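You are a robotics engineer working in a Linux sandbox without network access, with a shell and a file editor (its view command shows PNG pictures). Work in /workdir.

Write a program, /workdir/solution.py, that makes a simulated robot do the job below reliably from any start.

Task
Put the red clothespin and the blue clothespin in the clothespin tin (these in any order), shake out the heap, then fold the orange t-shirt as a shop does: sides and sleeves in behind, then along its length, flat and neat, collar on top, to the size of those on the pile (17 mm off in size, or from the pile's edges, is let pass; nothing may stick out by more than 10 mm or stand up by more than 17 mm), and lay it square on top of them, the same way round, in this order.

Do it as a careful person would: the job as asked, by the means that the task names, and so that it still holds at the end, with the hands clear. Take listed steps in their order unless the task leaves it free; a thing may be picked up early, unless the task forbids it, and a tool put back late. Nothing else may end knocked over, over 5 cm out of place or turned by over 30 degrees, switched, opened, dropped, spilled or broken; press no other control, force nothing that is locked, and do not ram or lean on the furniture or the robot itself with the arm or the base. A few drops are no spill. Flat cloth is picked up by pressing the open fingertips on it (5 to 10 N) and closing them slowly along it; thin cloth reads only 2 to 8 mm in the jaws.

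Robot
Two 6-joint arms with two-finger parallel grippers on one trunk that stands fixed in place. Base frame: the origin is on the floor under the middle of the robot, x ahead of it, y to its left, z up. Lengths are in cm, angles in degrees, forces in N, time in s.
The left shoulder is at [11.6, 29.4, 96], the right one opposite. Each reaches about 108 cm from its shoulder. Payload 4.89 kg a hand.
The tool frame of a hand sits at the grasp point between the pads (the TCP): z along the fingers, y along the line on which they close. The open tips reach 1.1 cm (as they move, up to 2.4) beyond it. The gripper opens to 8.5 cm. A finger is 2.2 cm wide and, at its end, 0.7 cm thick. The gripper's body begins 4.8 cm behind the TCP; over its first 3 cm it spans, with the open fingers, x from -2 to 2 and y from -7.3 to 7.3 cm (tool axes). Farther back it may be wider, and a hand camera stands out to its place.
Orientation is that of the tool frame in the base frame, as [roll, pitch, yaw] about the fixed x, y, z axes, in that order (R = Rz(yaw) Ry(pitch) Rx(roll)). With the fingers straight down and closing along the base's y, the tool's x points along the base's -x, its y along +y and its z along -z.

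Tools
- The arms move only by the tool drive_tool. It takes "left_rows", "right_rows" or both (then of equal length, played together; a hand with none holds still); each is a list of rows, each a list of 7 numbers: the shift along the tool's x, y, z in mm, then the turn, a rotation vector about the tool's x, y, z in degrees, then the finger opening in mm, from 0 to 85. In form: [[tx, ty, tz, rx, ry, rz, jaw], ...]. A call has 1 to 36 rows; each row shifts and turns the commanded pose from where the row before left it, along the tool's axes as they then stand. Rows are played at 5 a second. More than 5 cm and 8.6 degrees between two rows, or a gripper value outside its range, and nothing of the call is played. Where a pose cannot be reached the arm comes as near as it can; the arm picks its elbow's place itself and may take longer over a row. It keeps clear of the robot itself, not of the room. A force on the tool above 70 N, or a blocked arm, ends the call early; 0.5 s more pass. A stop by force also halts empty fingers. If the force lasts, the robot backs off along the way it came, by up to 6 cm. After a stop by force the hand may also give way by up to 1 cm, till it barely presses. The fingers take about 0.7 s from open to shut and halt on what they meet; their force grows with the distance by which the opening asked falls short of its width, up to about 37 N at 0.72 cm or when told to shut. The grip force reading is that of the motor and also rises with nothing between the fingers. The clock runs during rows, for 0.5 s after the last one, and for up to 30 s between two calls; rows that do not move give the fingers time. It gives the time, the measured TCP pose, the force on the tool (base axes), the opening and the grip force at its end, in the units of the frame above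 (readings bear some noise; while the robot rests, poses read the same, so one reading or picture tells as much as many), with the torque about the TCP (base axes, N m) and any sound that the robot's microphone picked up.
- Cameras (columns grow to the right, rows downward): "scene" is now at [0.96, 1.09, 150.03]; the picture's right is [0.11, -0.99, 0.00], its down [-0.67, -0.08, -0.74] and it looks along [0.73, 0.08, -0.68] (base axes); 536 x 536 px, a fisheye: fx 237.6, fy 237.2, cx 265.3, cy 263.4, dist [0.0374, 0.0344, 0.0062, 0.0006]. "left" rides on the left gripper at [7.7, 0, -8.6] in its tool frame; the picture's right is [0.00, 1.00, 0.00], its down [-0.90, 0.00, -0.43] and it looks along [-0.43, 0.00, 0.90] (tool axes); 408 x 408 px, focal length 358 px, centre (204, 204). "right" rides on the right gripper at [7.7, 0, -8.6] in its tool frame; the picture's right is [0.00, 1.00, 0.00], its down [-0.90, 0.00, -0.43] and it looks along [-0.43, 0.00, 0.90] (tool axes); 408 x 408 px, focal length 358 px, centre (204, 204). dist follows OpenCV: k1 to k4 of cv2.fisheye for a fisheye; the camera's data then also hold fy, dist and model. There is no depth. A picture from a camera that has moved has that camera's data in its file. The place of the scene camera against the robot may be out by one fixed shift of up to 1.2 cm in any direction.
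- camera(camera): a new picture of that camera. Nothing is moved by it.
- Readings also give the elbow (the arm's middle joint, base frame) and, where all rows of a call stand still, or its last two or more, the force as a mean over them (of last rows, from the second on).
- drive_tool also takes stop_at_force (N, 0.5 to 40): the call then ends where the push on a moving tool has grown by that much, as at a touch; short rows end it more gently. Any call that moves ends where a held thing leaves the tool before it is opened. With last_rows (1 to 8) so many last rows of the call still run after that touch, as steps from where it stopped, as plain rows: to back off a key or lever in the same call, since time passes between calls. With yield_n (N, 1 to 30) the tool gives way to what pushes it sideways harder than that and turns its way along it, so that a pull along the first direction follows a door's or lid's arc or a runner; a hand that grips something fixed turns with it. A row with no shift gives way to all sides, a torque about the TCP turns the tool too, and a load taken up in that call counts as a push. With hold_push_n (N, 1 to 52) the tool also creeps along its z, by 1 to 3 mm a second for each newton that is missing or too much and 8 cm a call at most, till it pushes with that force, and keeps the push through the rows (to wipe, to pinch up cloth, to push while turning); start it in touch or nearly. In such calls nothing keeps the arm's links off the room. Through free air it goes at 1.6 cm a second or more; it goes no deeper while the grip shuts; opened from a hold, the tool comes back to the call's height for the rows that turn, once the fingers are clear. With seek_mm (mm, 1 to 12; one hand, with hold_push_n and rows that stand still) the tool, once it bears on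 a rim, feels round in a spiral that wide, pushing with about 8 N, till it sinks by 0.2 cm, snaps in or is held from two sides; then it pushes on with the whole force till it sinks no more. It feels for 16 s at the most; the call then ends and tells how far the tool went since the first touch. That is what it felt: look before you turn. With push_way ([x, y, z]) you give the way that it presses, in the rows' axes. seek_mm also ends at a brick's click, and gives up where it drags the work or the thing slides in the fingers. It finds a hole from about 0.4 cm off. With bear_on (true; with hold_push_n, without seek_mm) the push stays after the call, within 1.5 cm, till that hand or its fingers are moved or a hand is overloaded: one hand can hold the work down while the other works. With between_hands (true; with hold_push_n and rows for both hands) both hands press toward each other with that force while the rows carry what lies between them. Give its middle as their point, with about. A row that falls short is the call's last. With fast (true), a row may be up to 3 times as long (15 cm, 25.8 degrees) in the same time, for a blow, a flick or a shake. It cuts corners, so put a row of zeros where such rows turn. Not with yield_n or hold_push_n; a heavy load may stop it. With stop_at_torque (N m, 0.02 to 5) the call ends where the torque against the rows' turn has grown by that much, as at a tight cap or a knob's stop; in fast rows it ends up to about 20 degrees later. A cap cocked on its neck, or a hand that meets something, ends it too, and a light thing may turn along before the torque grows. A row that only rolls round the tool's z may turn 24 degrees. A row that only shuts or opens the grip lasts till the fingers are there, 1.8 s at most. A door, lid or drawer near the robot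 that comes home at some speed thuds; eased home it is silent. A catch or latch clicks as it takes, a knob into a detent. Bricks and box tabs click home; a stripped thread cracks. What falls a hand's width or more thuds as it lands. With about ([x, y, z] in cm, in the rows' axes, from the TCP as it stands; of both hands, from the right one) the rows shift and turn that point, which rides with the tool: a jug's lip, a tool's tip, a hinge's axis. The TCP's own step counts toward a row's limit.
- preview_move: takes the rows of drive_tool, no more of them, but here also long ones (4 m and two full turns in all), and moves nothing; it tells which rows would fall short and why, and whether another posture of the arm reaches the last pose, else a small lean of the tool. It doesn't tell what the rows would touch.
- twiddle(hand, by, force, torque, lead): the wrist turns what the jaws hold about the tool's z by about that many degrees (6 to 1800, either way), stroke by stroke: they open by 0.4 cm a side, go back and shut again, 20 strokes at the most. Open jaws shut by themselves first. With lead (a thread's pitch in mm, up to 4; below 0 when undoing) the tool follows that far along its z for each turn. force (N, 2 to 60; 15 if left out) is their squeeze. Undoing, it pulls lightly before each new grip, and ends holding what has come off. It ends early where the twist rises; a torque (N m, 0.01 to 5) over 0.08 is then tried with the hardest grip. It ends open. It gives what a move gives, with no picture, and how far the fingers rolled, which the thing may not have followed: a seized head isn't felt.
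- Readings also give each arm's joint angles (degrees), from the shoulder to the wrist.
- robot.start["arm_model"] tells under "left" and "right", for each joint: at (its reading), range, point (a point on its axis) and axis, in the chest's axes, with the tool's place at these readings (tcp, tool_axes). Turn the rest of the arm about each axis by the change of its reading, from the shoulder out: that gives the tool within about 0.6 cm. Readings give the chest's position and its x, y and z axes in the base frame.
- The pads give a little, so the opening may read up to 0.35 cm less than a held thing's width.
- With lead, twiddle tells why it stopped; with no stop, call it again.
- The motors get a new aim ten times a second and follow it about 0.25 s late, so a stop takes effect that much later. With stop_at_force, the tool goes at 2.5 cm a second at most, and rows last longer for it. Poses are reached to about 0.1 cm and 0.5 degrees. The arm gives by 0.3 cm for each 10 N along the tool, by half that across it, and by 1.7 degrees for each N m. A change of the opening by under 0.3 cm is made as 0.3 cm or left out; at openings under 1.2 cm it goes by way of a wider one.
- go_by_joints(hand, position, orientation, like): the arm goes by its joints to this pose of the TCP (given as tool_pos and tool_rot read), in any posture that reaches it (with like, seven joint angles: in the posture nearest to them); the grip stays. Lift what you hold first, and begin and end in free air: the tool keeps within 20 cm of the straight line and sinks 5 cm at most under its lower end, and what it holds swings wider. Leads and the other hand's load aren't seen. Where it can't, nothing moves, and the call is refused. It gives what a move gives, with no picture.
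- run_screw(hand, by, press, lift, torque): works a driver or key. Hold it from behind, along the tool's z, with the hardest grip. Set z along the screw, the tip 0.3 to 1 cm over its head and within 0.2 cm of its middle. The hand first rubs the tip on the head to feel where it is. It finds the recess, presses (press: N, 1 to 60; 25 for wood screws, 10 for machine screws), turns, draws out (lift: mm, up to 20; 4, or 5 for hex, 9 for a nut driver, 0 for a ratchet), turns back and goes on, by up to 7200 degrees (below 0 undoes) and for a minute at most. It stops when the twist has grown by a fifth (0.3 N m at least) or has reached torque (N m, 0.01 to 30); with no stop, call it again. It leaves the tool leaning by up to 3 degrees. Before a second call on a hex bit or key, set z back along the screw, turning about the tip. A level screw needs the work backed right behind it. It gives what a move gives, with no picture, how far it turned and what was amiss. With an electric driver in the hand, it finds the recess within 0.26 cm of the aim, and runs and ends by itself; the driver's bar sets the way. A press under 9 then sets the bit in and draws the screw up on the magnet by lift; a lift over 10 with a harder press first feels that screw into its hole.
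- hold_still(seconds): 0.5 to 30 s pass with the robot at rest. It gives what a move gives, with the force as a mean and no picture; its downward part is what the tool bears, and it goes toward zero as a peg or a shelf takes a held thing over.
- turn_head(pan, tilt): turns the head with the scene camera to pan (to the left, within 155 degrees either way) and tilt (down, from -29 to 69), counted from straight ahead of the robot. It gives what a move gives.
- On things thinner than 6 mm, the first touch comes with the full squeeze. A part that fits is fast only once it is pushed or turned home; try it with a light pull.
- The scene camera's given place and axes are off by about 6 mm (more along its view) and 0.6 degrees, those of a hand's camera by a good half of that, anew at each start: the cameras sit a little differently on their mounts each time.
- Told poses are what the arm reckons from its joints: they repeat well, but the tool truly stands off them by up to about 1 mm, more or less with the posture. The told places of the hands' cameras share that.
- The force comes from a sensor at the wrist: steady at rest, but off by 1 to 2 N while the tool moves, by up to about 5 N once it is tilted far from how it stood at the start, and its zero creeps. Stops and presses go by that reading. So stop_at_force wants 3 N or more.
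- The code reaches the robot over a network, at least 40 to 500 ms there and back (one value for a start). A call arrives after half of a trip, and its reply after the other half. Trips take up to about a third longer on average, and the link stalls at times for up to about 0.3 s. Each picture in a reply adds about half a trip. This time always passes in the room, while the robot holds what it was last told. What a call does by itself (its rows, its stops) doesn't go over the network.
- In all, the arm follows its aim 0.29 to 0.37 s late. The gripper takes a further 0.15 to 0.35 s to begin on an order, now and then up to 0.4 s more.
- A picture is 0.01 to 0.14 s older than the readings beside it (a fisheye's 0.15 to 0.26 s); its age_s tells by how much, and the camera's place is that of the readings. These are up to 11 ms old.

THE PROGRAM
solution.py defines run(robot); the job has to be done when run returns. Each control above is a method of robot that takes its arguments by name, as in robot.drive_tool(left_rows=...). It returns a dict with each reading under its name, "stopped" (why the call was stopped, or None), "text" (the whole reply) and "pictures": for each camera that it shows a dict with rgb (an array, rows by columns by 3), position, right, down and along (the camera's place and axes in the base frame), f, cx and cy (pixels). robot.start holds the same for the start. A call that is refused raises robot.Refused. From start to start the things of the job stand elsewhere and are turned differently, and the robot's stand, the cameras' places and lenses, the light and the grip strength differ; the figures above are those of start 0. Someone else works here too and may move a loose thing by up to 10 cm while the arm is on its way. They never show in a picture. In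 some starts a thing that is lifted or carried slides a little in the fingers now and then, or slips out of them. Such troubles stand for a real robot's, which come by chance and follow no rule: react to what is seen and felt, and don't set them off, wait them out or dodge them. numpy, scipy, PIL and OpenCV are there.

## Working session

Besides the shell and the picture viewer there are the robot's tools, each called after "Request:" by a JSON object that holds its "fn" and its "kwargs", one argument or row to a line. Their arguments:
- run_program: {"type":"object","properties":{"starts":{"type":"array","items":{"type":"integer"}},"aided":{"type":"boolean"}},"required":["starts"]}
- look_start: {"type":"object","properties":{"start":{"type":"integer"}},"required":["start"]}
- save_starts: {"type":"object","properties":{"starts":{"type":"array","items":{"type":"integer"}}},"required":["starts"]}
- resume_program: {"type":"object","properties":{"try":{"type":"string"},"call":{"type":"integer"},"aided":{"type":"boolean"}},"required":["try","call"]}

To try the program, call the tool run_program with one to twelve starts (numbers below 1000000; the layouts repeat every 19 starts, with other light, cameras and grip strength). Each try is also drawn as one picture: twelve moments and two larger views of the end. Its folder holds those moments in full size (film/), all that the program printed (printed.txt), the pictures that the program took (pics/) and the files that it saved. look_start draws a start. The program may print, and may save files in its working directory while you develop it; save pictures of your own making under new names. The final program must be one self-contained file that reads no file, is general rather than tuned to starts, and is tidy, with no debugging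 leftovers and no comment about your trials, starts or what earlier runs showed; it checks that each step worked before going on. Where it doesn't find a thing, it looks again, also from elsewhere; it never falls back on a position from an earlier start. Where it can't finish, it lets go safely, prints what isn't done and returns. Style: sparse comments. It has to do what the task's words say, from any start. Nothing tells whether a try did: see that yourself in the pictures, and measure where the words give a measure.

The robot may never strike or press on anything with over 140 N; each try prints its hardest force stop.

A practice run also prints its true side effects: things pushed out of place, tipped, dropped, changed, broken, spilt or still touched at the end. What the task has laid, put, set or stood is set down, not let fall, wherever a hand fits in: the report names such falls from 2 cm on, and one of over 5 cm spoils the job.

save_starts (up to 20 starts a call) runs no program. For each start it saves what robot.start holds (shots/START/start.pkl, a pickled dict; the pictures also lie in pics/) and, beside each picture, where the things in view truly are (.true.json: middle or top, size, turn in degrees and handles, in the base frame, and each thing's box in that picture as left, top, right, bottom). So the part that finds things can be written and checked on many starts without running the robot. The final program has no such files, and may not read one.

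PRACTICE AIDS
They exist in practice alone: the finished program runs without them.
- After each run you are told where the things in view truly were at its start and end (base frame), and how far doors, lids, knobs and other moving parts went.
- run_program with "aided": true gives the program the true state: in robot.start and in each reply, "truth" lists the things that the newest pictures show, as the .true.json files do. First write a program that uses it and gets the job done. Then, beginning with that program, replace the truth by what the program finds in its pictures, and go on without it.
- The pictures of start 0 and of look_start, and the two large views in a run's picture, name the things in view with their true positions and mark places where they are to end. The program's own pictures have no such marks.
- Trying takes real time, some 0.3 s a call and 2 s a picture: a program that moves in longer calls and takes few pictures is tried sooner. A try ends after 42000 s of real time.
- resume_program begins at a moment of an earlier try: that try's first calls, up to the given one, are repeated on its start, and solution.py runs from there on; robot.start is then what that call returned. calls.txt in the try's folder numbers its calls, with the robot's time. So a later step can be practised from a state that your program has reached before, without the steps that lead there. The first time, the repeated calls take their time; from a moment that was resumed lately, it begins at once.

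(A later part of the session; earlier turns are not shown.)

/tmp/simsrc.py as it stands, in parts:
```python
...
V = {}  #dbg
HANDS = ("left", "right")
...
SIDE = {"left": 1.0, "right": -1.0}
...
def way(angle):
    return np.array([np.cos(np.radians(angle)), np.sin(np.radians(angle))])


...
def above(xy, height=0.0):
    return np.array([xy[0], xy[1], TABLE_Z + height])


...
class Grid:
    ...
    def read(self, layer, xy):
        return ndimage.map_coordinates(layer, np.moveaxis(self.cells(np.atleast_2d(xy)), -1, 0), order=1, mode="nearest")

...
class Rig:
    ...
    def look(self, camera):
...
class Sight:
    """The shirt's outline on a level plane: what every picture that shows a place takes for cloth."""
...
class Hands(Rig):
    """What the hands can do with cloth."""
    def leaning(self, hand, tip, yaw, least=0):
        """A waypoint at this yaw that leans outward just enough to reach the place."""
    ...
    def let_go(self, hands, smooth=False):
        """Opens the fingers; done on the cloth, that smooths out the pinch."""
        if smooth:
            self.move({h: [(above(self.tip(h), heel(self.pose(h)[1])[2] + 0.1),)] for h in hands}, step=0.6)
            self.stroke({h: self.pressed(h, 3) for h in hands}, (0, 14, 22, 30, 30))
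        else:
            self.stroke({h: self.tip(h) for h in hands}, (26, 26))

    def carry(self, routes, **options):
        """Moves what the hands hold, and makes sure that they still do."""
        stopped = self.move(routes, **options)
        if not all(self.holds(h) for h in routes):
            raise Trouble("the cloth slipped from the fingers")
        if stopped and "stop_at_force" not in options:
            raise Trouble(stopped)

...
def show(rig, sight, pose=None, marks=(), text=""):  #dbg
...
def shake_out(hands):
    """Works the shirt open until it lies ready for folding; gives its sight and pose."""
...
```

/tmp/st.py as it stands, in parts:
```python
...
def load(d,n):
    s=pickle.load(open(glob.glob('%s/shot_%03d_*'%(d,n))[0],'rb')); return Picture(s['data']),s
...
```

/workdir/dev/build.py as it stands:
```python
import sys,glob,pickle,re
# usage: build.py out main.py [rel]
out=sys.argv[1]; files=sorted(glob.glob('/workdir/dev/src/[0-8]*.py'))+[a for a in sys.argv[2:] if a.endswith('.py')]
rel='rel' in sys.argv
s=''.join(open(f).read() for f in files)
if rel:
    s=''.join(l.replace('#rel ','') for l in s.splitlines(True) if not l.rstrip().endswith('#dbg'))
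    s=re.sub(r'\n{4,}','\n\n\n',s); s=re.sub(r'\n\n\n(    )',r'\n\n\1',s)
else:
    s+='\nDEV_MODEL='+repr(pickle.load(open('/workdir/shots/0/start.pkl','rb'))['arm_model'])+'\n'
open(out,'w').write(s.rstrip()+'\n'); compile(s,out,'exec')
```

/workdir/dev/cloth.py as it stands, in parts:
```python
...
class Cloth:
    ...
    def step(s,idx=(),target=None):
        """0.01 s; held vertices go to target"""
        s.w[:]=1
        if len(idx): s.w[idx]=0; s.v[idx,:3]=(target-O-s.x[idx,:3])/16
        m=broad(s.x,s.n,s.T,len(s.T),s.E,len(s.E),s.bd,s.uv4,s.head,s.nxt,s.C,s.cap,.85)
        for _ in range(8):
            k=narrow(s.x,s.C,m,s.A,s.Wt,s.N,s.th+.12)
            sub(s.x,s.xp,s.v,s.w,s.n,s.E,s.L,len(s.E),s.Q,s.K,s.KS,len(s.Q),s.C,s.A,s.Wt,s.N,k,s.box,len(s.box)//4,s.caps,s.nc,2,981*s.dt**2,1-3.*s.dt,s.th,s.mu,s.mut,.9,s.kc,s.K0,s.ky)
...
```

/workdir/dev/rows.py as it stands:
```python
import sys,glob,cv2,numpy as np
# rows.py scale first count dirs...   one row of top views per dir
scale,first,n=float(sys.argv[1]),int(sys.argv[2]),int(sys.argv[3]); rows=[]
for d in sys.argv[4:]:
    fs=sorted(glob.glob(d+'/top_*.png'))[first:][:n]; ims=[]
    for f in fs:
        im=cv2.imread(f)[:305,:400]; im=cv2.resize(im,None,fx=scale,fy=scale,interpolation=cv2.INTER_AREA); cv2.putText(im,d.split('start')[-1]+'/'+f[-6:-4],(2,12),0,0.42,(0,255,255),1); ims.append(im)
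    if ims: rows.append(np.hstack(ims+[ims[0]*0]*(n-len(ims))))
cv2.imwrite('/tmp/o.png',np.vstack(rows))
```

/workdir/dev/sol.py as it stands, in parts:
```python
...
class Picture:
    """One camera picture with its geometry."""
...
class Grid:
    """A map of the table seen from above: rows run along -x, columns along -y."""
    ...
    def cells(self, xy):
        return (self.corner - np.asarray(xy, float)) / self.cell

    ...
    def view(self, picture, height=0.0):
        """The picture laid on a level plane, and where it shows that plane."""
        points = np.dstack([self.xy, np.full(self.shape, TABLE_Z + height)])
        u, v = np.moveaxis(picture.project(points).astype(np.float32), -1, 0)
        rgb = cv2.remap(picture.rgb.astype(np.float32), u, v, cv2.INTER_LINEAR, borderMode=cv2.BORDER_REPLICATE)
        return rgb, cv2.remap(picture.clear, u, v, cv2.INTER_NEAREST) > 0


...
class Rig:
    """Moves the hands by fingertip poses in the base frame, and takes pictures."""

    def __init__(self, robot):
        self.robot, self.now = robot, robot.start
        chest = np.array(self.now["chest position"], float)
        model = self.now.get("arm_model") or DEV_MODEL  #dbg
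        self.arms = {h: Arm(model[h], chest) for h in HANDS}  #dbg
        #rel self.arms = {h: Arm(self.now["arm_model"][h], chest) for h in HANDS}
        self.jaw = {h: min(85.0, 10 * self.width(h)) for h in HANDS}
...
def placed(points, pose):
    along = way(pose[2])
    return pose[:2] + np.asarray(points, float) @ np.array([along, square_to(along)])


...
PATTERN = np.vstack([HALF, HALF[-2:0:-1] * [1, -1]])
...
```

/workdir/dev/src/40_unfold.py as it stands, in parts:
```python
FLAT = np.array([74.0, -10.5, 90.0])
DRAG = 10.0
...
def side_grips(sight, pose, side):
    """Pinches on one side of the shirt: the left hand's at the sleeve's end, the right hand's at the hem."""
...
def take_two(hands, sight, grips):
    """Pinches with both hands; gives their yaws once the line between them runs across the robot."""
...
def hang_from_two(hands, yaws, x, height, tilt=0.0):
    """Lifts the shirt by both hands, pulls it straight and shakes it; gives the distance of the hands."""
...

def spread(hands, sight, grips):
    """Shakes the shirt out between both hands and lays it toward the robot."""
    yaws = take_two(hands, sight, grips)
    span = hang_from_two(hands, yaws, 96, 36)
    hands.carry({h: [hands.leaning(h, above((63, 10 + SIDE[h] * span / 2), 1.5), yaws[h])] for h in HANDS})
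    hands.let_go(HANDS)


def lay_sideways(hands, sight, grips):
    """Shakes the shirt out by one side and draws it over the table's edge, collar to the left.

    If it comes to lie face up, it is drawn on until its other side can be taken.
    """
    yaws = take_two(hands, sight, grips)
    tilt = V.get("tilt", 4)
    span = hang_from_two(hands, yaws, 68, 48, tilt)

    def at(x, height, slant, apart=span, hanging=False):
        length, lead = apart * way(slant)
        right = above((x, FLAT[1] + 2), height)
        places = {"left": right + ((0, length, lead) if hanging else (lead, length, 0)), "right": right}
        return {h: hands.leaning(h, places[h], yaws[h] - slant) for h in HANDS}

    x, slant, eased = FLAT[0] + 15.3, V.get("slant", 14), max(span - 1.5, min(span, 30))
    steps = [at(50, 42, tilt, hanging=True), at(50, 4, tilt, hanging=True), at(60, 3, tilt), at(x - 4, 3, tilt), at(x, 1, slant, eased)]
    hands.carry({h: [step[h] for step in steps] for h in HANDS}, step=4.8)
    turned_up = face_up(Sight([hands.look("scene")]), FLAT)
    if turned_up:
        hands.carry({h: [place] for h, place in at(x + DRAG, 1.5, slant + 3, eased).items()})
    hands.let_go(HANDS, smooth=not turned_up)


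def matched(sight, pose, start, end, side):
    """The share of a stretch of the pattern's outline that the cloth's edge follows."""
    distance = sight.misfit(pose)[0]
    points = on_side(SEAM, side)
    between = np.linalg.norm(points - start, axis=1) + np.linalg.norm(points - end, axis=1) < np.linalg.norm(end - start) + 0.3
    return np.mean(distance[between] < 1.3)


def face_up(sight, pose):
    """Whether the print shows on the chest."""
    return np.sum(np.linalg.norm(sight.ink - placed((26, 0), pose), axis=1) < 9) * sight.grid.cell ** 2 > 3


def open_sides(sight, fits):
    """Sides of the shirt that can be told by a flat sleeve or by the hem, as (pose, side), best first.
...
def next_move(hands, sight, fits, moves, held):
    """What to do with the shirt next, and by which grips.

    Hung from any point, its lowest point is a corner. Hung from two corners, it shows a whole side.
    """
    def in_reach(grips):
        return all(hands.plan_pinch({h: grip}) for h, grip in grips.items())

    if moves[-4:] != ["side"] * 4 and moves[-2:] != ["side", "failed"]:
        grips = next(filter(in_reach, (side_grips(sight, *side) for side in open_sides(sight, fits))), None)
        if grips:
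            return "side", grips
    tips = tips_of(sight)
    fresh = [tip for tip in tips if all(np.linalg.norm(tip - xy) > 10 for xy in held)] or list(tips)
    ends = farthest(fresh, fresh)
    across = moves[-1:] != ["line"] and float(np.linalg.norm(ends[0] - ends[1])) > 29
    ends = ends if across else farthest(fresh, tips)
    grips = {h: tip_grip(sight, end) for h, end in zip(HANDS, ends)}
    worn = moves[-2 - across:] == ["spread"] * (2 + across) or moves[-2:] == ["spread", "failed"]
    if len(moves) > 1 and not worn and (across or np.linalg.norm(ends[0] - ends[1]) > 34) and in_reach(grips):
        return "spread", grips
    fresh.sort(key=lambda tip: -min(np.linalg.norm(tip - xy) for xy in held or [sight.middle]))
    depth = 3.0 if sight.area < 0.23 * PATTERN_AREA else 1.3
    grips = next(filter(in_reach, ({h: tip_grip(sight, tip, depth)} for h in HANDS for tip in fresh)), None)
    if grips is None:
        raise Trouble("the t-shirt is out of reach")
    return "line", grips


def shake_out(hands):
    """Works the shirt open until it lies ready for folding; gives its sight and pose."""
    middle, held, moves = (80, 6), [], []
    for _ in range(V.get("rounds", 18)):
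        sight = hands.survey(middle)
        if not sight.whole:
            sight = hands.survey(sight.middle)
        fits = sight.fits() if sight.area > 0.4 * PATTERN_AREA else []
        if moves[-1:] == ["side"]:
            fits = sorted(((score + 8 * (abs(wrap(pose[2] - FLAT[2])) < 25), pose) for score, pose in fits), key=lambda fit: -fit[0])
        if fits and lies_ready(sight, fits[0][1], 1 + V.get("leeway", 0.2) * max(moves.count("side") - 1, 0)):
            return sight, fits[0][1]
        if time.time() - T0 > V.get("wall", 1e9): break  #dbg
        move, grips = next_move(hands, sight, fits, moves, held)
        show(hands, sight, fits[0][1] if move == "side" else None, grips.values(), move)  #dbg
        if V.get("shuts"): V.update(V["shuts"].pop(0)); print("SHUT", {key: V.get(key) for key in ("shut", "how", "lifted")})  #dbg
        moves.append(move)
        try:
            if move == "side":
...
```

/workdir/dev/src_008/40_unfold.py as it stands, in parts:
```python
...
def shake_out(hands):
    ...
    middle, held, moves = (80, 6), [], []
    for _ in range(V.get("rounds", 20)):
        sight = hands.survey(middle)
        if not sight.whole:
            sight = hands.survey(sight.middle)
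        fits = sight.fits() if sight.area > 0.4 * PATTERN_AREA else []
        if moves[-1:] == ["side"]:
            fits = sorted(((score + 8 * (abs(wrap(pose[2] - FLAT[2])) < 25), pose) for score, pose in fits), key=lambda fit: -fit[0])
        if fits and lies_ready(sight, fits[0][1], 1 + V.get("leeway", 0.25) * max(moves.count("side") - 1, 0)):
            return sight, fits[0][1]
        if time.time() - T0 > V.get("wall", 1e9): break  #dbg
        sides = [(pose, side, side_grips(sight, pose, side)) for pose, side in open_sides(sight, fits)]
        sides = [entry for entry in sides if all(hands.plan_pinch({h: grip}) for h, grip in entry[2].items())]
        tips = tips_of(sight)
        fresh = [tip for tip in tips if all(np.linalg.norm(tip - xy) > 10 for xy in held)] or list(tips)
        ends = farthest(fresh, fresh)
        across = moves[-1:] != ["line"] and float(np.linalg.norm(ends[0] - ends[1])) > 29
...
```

View /tmp/o.png

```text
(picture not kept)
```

```bash
cd /workdir/dev; sed -n '/^class Cloth/,$p' cloth.py; python3 rows.py 0.42 0 12 /workdir/runs/008_start{0,1,2,3,4,5,6,7,8,9,10,11}
```

```text
class Cloth:
    dt=1/1600
    def __init__(s,bend=1.5,mu=.5,mut=.8,th=.3,kc=.012,ky=0.):
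        s.uv,T,E,bd,Q,K,area=mesh(); s.T,s.E,s.bd,s.Q,s.K=i4(T),i4(E),i4(bd),i4(Q),f4(K); s.n=len(s.uv)
        s.uv4=f4(s.uv); s.x=f4(s.uv); s.xp=s.x.copy(); s.v=0*s.x; s.w=np.ones(s.n,np.float32)
        s.L=np.linalg.norm(s.uv[E[:,0]]-s.uv[E[:,1]],axis=1).astype(np.float32)
        k=981*bend**3*s.dt**2/area; s.KS=(k/(1+k*31*(K**2).sum(1))).astype(np.float32)
        s.cap=60000; s.head=np.zeros(32768,np.int32); s.nxt=np.zeros(s.n,np.int32); s.C=np.zeros(5*s.cap,np.int32); s.A=np.zeros(s.cap,np.int32); s.Wt=np.zeros((s.cap,4),np.float32); s.N=s.Wt.copy()
        s.mu,s.mut,s.th=mu,mut,th; s.boxes([]); s.caps=np.zeros((64,4),np.float32); s.nc=0; s.kc=kc; s.ky=float(ky); s.K0=np.zeros(len(Q),np.float32)
    def boxes(s,extra):
        B=[]
        for c,yaw,hx,hy,r in [((93,0,74),0,35,60,1.5)]+extra:
            a=np.radians(yaw); B+=[np.array(c)+[0,0,.15]-O,(np.cos(a),np.sin(a),0),(-np.sin(a),np.cos(a),0),(hx-r+.3,hy-r+.3,r)]
        s.box=f4(B)
    def fingers(s,L):
        """(end, direction, shift in 0.01 s, radius, friction)"""
        s.nc=len(L)
        for k,(a,d,v,r,mu) in enumerate(L): s.caps[4*k:4*k+4,:3]=[a-O,d,v/16,(6,r,mu)]
    def gathered(s,tip,R,j,rng,more=.25):
        """vertices that a pinch takes, with their places in the tool before and after"""
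        P=s.pos; L=(P-tip)@R; H=j/20+.35; ex=np.r_[R[:2,0],0]; ex/=np.linalg.norm(ex); ey=np.cross([0,0,1],ex); ey*=np.sign(ey@R[:,1]); A,B=(P-tip)@ex,(P-tip)@ey
        A=A-np.clip(R[2,0]/.15,-1,1)*-1.1*(R[:,0]@ex)*.7
        i=np.where((np.abs(A)<1.15)&(np.abs(B)<H+.9)&(P[:,2]>tip[2]-3.5))[0]; sheets=[]
        from scipy.sparse.csgraph import connected_components
        if not len(i): return i,L[i],L[i]
        N=np.zeros_like(P); F=np.cross(P[s.T[:,1]]-P[s.T[:,0]],P[s.T[:,2]]-P[s.T[:,0]]); [np.add.at(N,s.T[:,k],F) for k in range(3)]
        n,lab=connected_components((np.linalg.norm(s.uv[i,None]-s.uv[i],axis=2)<2.1)&(N[i,2,None]*N[i,2]>0))
        sheets=sorted((i[lab==k] for k in range(n)),key=lambda g:-P[g,2].mean()); free={1,-1}; take=[]
        for g in sheets:
            if free or rng.random()<more: take+=list(g)
            else: break
            free-={sg for sg in(1,-1) if (B[g]*sg).max()>H-.45}
        i=np.array(take); k=np.abs(B[i])<H; i=i[k] if k.any() else i[[np.argmin(np.abs(B[i]))]]
        a=L[i]; up=np.minimum(P[i,2]-P[i,2].min(),2)*.3; b=np.zeros((len(i),3))
        b=(A[i,None]*ex+(np.clip(B[i]/.5,-1,1)*(.16+up*.5))[:,None]*ey+((H-np.abs(B[i]))*.85+up+.2)[:,None]*[0,0,1.]-[0,0,1.1*abs(R[2,0])])@R
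        return i,a,b
    @property
    def pos(s): return s.x[:,:3]+O
    def set(s,P): s.x[:,:3]=P-O; s.v[:]=0
    def step(s,idx=(),target=None):
        """0.01 s; held vertices go to target"""
        s.w[:]=1
        if len(idx): s.w[idx]=0; s.v[idx,:3]=(target-O-s.x[idx,:3])/16
        m=broad(s.x,s.n,s.T,len(s.T),s.E,len(s.E),s.bd,s.uv4,s.head,s.nxt,s.C,s.cap,.85)
        for _ in range(8):
            k=narrow(s.x,s.C,m,s.A,s.Wt,s.N,s.th+.12)
            sub(s.x,s.xp,s.v,s.w,s.n,s.E,s.L,len(s.E),s.Q,s.K,s.KS,len(s.Q),s.C,s.A,s.Wt,s.N,k,s.box,len(s.box)//4,s.caps,s.nc,2,981*s.dt**2,1-3.*s.dt,s.th,s.mu,s.mut,.9,s.kc,s.K0,s.ky)
if __name__=='__main__':
    import time
    c=Cloth(); print(c.n,len(c.E)); c.set(np.c_[c.uv[:,1]+60,c.uv[:,0],np.full(c.n,74.3)])
    i=np.where(np.linalg.norm(c.uv-(15,1),axis=1)<2)[0]; p=c.pos[i]; t=time.time()
    for k in range(400): c.step(i,p+np.array([10,0,60])*min(1,k/300))
    print(time.time()-t,c.pos.min(0),c.pos.max(0)); t=time.time()
    for k in range(300): c.step(i,p+np.array([10,0,60-k/300*55]))
    for k in range(100): c.step()
    print(time.time()-t,c.pos.min(0),c.pos.max(0),np.abs(c.v).max()/c.dt)
```

View /tmp/o.png

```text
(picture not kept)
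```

```bash
cd /workdir/dev; cat > e8.py <<'E'
import os
def experiment(robot, k):
    V.update(dict(rounds=10, leeway=0.3)); V.update(eval(os.environ.get('VV','{}')))
    h = Hands(robot)
    sight, pose = shake_out(h); show(h, sight, pose, (), "READY")
    return pose.round(1)
E
time timeout 400 python3 sim.py e8.py "pins_done=True,bend=1.3,kc=.04" 0 1 2 3 4 5; python3 rows.py 0.42 0 11 /tmp/m/start{0,1,2,3,4,5}; grep -h "SPAN\|anew" /tmp/m/start[0-5]/log.txt | cut -c1-60 | tr '\n' ' ' | sed 's/\(\.[0-9]\)[0-9]*/\1/g'
```

```text
SPAN 38.2 SPAN 39.9 SPAN 44.0 SPAN 39.0 SPAN 25.3 SPAN 23.6 SPAN 36.1 SPAN 37.3 SPAN 43.3 SPAN 38.3 SPAN 38.1 SPAN 46.3 SPAN 27.9 SPAN 29.6 SPAN 30.1 SPAN 30.5 SPAN 31.7 SPAN 40.8 SPAN 36.1 Taking hold anew: out of reach SPAN 43.3 SPAN 27.6 SPAN 42.6 SPAN 39.2 SPAN 28.8 SPAN 24.0 SPAN 29.1 SPAN 27.1 SPAN 38.0 SPAN 27.1 SPAN 46.8 SPAN 31.4 SPAN 31.1 1 t221 busy135 real84 grips15 EXC Trouble('the t-shirt did not come to lie open') @shake_out []
0 t240 busy148 real86 grips16 EXC Trouble('the t-shirt did not come to lie open') @shake_out []
2 t196 busy120 real63 grips14 [ 76.7 -13.7  98.9] []
3 t234 busy140 real88 grips15 EXC Trouble('the t-shirt did not come to lie open') @shake_out ["arms meet {'left': ([63.0, 9.0, 96.0], [-0.0, -0.0, -104.0]), 'right': ([63.0, -3.0, 95.0], [-0.0, -0.0, 130.0])}", "arms meet {'left': ([69.0, 17.0, 104.0], [-0.0, -0.0, -104.0]), 'right': ([68.0, 6.0, 104.0], [1.0, 1.0, 130.0])}"]
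5 t136 busy83 real43 grips8 [ 78.2 -14.3 102.3] []
4 t251 busy160 real87 grips18 EXC Trouble('the t-shirt did not come to lie open') @shake_out []

real	3m55.342s
user	7m26.516s
sys	0m0.953s
```

View /tmp/o.png

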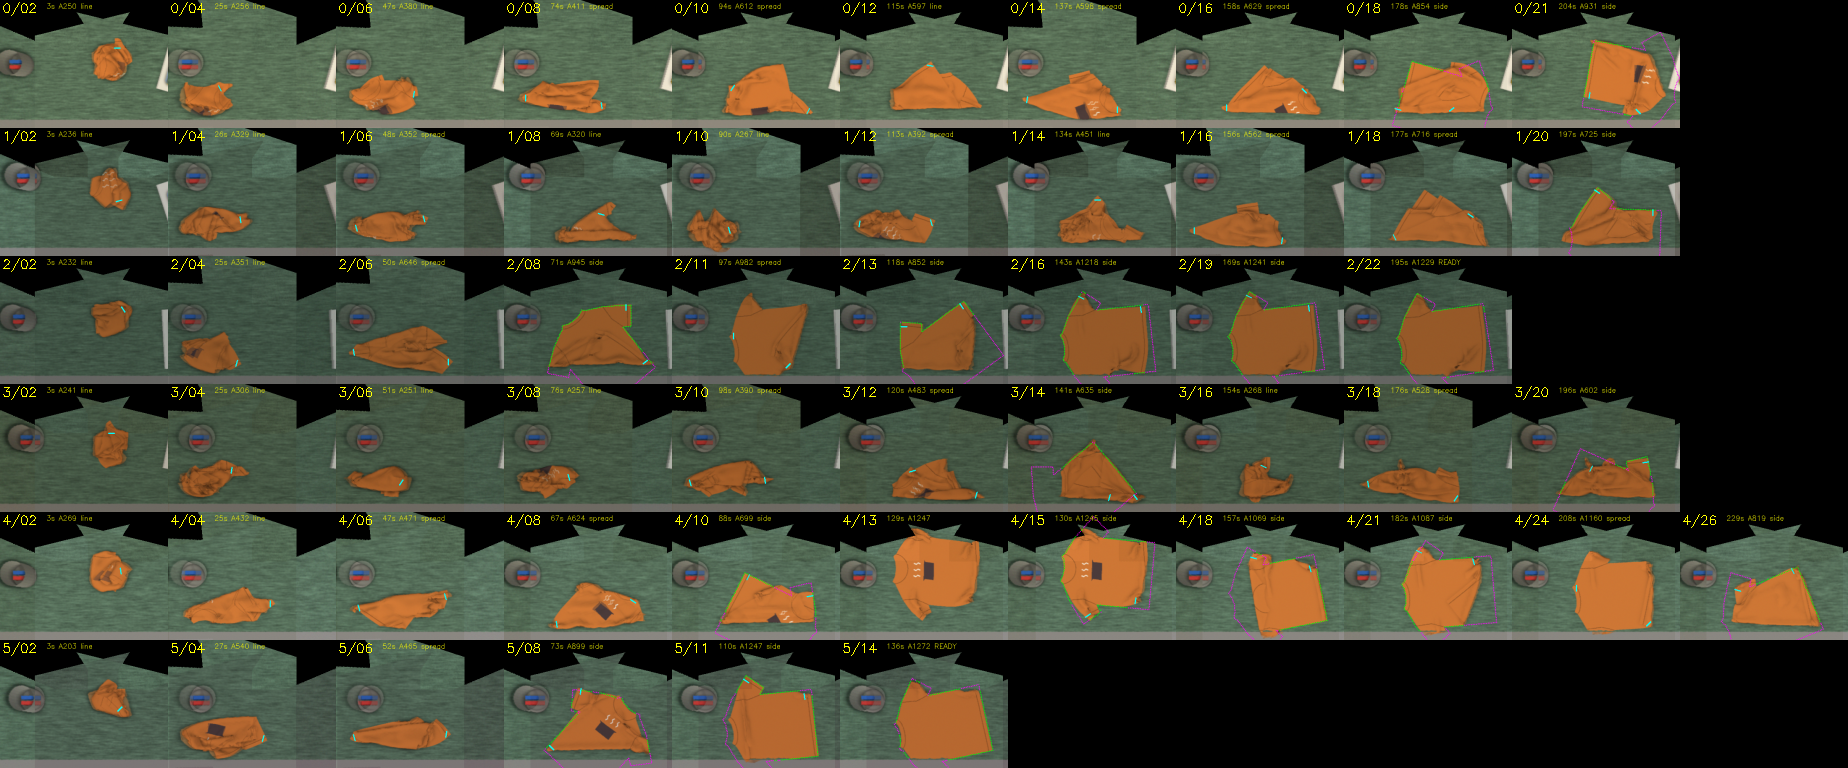

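```bash
cd /workdir/runs; for k in 0 1 5 6 7 9 10; do echo "== $k"; grep -h "SPAN\|SIGHT.* side\|ready?" 008_start$k/log.txt | grep -A2 "side" | cut -c1-110| sed 's/\(\.[0-9]\)[0-9]*/\1/g'; done
```

```text
== 0
SIGHT 13 754 True side -1 up 0
== 1
SIGHT 9 915 True side 1 up 1
SPAN 45.6
   ready? [ 72.8  -6.6 122.8] neck 9.6 mean 0.5 False
SIGHT 14 808 True side -1 up 0
SPAN 35.2
   ready? [ 75.7 -11.4  94.5] neck 1.3 mean 0.5 False
== 5
SIGHT 9 1031 True side 1 up 0
SPAN 51.6
   ready? [47.4 -1.8 38.1] neck 1.4 mean 0.5 False
SIGHT 14 885 True side -1 up 0
SPAN 33.0
   ready? [ 80.  -12.1  98.2] neck 1.1 mean 1.3 False
== 6
SIGHT 19 1129 True side -1 up 1
SPAN 35.3
   ready? [ 70.7  -8.4 103.5] neck 6.4 mean 2.1 False
== 7
SIGHT 12 1010 True side -1 up 0
SPAN 53.0
   ready? [ 48.1 -13.   53. ] neck 3.3 mean 0.9 False
SIGHT 17 799 True side -1 up 0
SPAN 33.4
   ready? [ 76.1 -11.3  96. ] neck 2.8 mean 0.8 True
== 9
SIGHT 12 995 True side -1 up 0
SPAN 30.3
   ready? [76.1 -9.  88.8] neck 11.2 mean 3.0 False
SIGHT 15 1062 True side 1 up 0
SPAN 35.1
   ready? [ 72.5  -7.1 103.5] neck 9.7 mean 2.2 False
SIGHT 18 949 True side -1 up 0
SPAN 32.7
   ready? [ 76.2 -11.   94.5] neck 2.1 mean 1.1 False
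== 10
SIGHT 19 1012 True side 1 up 0
SPAN 29.2
   ready? [57.8  6.3 -1.2] neck 14.9 mean 4.8 False
```

```bash
cd /workdir; python3 - <<'E'
import json,glob
for k in range(19):
    T={}
    for f in glob.glob(f'shots/{k}/pics/*.true.json'):
        d=json.load(open(f)); d=d['things'] if isinstance(d,dict) else d
        for t in d: T[t['name']]=t
    print(k,[(n,[round(v) for v in t.get('middle',t.get('top'))],[round(v) for v in t['size']]) for n,t in T.items() if not any(w in n for w in ('shirt','clothespin','board','table'))])
E
```

```text
0 []
1 []
2 []
3 []
4 []
5 []
6 []
7 []
8 []
9 []
10 []
11 []
12 []
13 []
14 []
15 []
16 []
17 []
18 []
```

```bash
cd /workdir/dev; python3 - <<'E'
import pickle
from sol import *
g=Grid((85,126,5,60),0.2); ims=[]
for k in range(19):
    s=pickle.load(open(f'../shots/{k}/start.pkl','rb'))
    im=g.view(Picture(s['pictures']['scene']),1)[0]
    r,seen=g.view(Picture(s['pictures']['left']),1); im[seen]=r[seen]
    im=np.clip(im*1.3,0,255).astype(np.uint8)[...,::-1].copy()
    px=lambda xy:np.round(g.cells(xy)[...,::-1]).astype(np.int32)
    cv2.polylines(im,[px(placed(PATTERN,np.array([85,-11,94.])))],1,(0,160,255),1); cv2.putText(im,str(k),(2,12),0,.45,(0,255,255))
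    ims.append(im)
ims.append(ims[0]*0)
cv2.imwrite('/tmp/o.png',np.vstack([np.hstack(ims[i:i+5]) for i in range(0,20,5)]))
E
```

```text
(no output)
```

View /tmp/o.png

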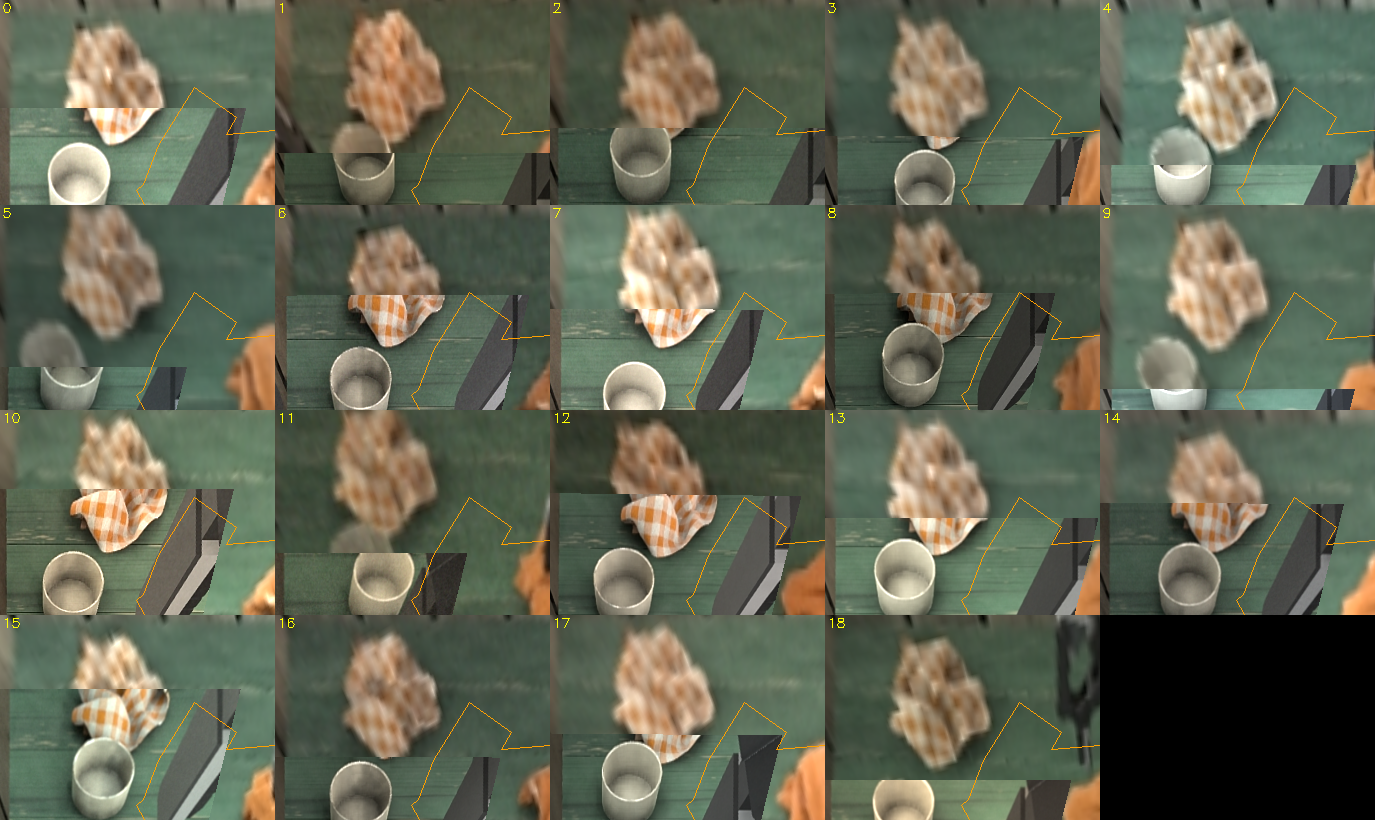

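```bash
cd /workdir/dev; python3 - <<'E'
s=open('src/40_unfold.py').read()
a=s.index("def spread("); b=s.index("def matched(")
s=s[:a]+'''def lay_inward(hands, yaws, span):
    stops = ((96, 7, 36), (63, 10, 1.5))
    hands.carry({h: [hands.leaning(h, above((x, y + SIDE[h] * span / 2), z), yaws[h]) for x, y, z in stops] for h in HANDS})
    hands.let_go(HANDS)


def spread(hands, sight, grips):
    """Shakes the shirt out between both hands and lays it toward the robot."""
    yaws = take_two(hands, sight, grips)
    lay_inward(hands, yaws, hang_from_two(hands, yaws, 96, 36))


def lay_sideways(hands, sight, grips, full_span):
    """Shakes the shirt out by one side and draws it over the table's edge, collar to the left; tells what came of it.

    If it comes to lie face up, or was not held by its very corners, it is drawn on until its other side can be taken.
    """
    yaws = take_two(hands, sight, grips)
    tilt = V.get("tilt", 4)
    span = hang_from_two(hands, yaws, 68, 48, tilt)
    if span > 39:
        lay_inward(hands, yaws, span)
        return "spread"

    def at(x, height, slant, apart=span, hanging=False, aside=0.0):
        length, lead = apart * way(slant)
        right = above((x, FLAT[1] + 2 + aside + np.clip(33 - span, -4, 4) / 2), height)
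        places = {"left": right + ((0, length, lead) if hanging else (lead, length, 0)), "right": right}
        return {h: hands.leaning(h, places[h], yaws[h] - slant) for h in HANDS}

    x, slant, eased = FLAT[0] + 15.3, V.get("slant", 14), max(span - 1.5, min(span, 30))
    steps = [at(50, 42, tilt, hanging=True), at(50, 4, tilt, hanging=True), at(60, 3, tilt), at(x - 4, 3, tilt), at(x, 1, slant, eased)]
    hands.carry({h: [step[h] for step in steps] for h in HANDS}, step=4.8)
    to_turn = span < full_span or face_up(Sight([hands.look("scene")]), FLAT)
    if to_turn:
        hands.carry({h: [place] for h, place in at(x + DRAG, 1.5, slant + 3, eased, aside=-1.5).items()})
    hands.let_go(HANDS, smooth=not to_turn)
    return "turn" if to_turn else "side"


'''+s[b:]
s=s.replace('''    if moves[-4:] != ["side"] * 4 and moves[-2:] != ["side", "failed"]:
        grips = next(filter(in_reach, (side_grips(sight, *side) for side in open_sides(sight, fits))), None)
        if grips:
            return "side", grips
''','''    if sum(move in ("side", "turn") for move in moves[-6:]) < 6 and moves[-2:] != ["side", "failed"]:
        for side in open_sides(sight, fits):
            grips = side_grips(sight, *side)
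            cuff, hem = (grips[h][0] for h in HANDS)
            again = moves[-1:] == ["turn"] and np.linalg.norm((cuff + hem) / 2 - np.mean(held, 0)) < 14
            if np.linalg.norm(cuff - hem) > 15 and not again and in_reach(grips):
                return "side", grips
''')
s=s.replace('''        if moves[-1:] == ["side"]:
            fits =''','''        if moves[-1:] in (["side"], ["turn"]):
            fits =''')
s=s.replace('''1 + V.get("leeway", 0.2) * max(moves.count("side") - 1, 0)''','''1 + V.get("leeway", 0.25) * max(moves.count("side") - 1, 0)''')
s=s.replace('''                lay_sideways(hands, sight, grips)
''','''                full_span = 30.5 + 1.5 * moves[-3:-1].count("side") - 0.7 * max(moves.count("turn") - 1, 0)
                moves[-1] = lay_sideways(hands, sight, grips, full_span if moves[-2:-1] != ["turn"] else 27)
''')
s=s.replace('''        if not sight.whole:
''','''        if not sight.whole and moves[-1:] != ["turn"]:
''')
s=s.replace(''' - 0.7 * max(moves.count("turn") - 1, 0)
                moves[-1] = lay_sideways(hands, sight, grips, full_span if moves[-2:-1] != ["turn"] else 27)''',''' if moves[-2:-1] != ["turn"] else 27
                moves[-1] = lay_sideways(hands, sight, grips, full_span)''')
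open('src/40_unfold.py','w').write(s)
E
sed -n '/^def shake_out/,$p' src/40_unfold.py
time VV="dict(rounds=11,leeway=.25)" timeout 400 python3 sim.py e8.py "pins_done=True,bend=1.3,kc=.04" 2 4 5 6 7 8 2>&1; python3 rows.py 0.42 1 11 /tmp/m/start{2,4,5,6,7,8}; for k in 2 4 5 6 7 8; do grep -h "SPAN\|anew\|GRAB" /tmp/m/start$k/log.txt | tail -15| cut -c1-60 | tr '\n' ' ' | sed 's/\(\.[0-9]\)[0-9]*/\1/g;s/GRAB //g'; echo; done
```

```text
def shake_out(hands):
    """Works the shirt open until it lies ready for folding; gives its sight and pose."""
    middle, held, moves = (80, 6), [], []
    for _ in range(V.get("rounds", 18)):
        sight = hands.survey(middle)
        if not sight.whole and moves[-1:] != ["turn"]:
            sight = hands.survey(sight.middle)
        fits = sight.fits() if sight.area > 0.4 * PATTERN_AREA else []
        if moves[-1:] in (["side"], ["turn"]):
            fits = sorted(((score + 8 * (abs(wrap(pose[2] - FLAT[2])) < 25), pose) for score, pose in fits), key=lambda fit: -fit[0])
        if fits and lies_ready(sight, fits[0][1], 1 + V.get("leeway", 0.25) * max(moves.count("side") - 1, 0)):
            return sight, fits[0][1]
        if time.time() - T0 > V.get("wall", 1e9): break  #dbg
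        move, grips = next_move(hands, sight, fits, moves, held)
        show(hands, sight, fits[0][1] if move == "side" else None, grips.values(), move)  #dbg
        if V.get("shuts"): V.update(V["shuts"].pop(0)); print("SHUT", {key: V.get(key) for key in ("shut", "how", "lifted")})  #dbg
        moves.append(move)
        try:
            if move == "side":
                full_span = 30.5 + 1.5 * moves[-3:-1].count("side") if moves[-2:-1] != ["turn"] else 27
                moves[-1] = lay_sideways(hands, sight, grips, full_span)
            elif move == "spread":
                spread(hands, sight, grips)
            else:
                take(hands, sight, hands.plan_pinch(grips))
                lay_in_line(hands, *grips)
            held = [hands.tip(h)[:2] for h in grips]
        except Trouble as trouble:
            print("Taking hold anew:", trouble)
            laid = put_down(hands)
            moves.append("line" if len(laid) == 1 else "failed")
            held = [hands.tip(h)[:2] for h in laid] or [xy for xy, _ in grips.values()]
        middle = (70, 22) if moves[-1] == "line" else (78, 10)
    raise Trouble("the t-shirt did not come to lie open")
4 t281 busy176 real87 grips20 EXC Trouble('the t-shirt did not come to lie open') @shake_out []
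2 t286 busy182 real87 grips20 EXC Trouble('the t-shirt did not come to lie open') @shake_out []
6 t260 busy161 real75 grips20 EXC Trouble('the t-shirt did not come to lie open') @shake_out []
5 t298 busy190 real90 grips20 EXC Trouble('the t-shirt did not come to lie open') @shake_out []
7 t268 busy167 real86 grips19 EXC Trouble('the t-shirt did not come to lie open') @shake_out []
8 t253 busy155 real77 grips19 EXC Trouble('the t-shirt did not come to lie open') @shake_out []
left [[-25, 31]] right [[-16, 4]] SPAN 30.3 left [[25, 29], [22, 34]] right [[16, 1]] SPAN 30.3 left [[-20, 35]] right [[-16, 1]] SPAN 30.1 left [[-7, 42]] right [[16, 0], [10, 1]] SPAN 42.6 left [[9, 0], [13, 4]] right [[3, 28]] SPAN 24.7 
left [[20, 29]] right [[14, 5]] SPAN 22.1 left [[-24, 32]] right [[-16, 6]] SPAN 26.3 left [[24, 28], [19, 30]] right [[16, 6]] SPAN 22.6 left [[-21, 29], [-22, 34]] right [[-13, 6], [-15, 0]] SPAN 26.4 left [[-5, 41]] right [[8, 8]] SPAN 33.2 
left [[-23, 30], [-18, 30]] right [[-16, 4], [-11, 3]] SPAN 27.5 left [[18, 32]] right [[16, 3], [11, 5]] SPAN 27.4 left [[-21, 32]] right [[-16, 6]] SPAN 24.5 left [[-5, 36]] right [[16, 0], [11, 2]] SPAN 37.4 right [[3, 18]] left [[-9, 0]] SPAN 20.4 
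left [[-17, 34]] right [[-15, 1]] SPAN 33.3 left [[-22, 32], [-18, 33]] right [[-16, 3]] SPAN 30.0 left [[25, 29], [22, 34]] right [[16, 1]] SPAN 30.1 left [[-23, 30]] right [[-16, 3]] SPAN 30.4 left [[18, 36]] right [[16, 3], [11, 3]] SPAN 29.9 
right [[-16, 3]] SPAN 46.3 left [[8, 35]] right [[-13, 5], [-9, 0]] SPAN 35.4 left [[-22, 34]] left [[-23, 30]] right [[13, 1]] SPAN 45.6 left [[25, 31]] right [[15, 0]] SPAN 30.3 left [[-24, 32]] right [[-11, 6]] SPAN 25.6 
left [[-5, 41]] right [[16, 3], [12, 0]] SPAN 43.5 left [[-17, 34]] right [[-15, 1]] SPAN 32.9 left [[-17, 37]] right [[-16, 3]] SPAN 33.8 left [[-17, 35]] right [[-16, 6]] SPAN 31.5 left [[24, 28]] right [[13, 0], [13, 6]] SPAN 27.1 
real	4m14.757s
user	8m17.304s
sys	0m0.692s
```

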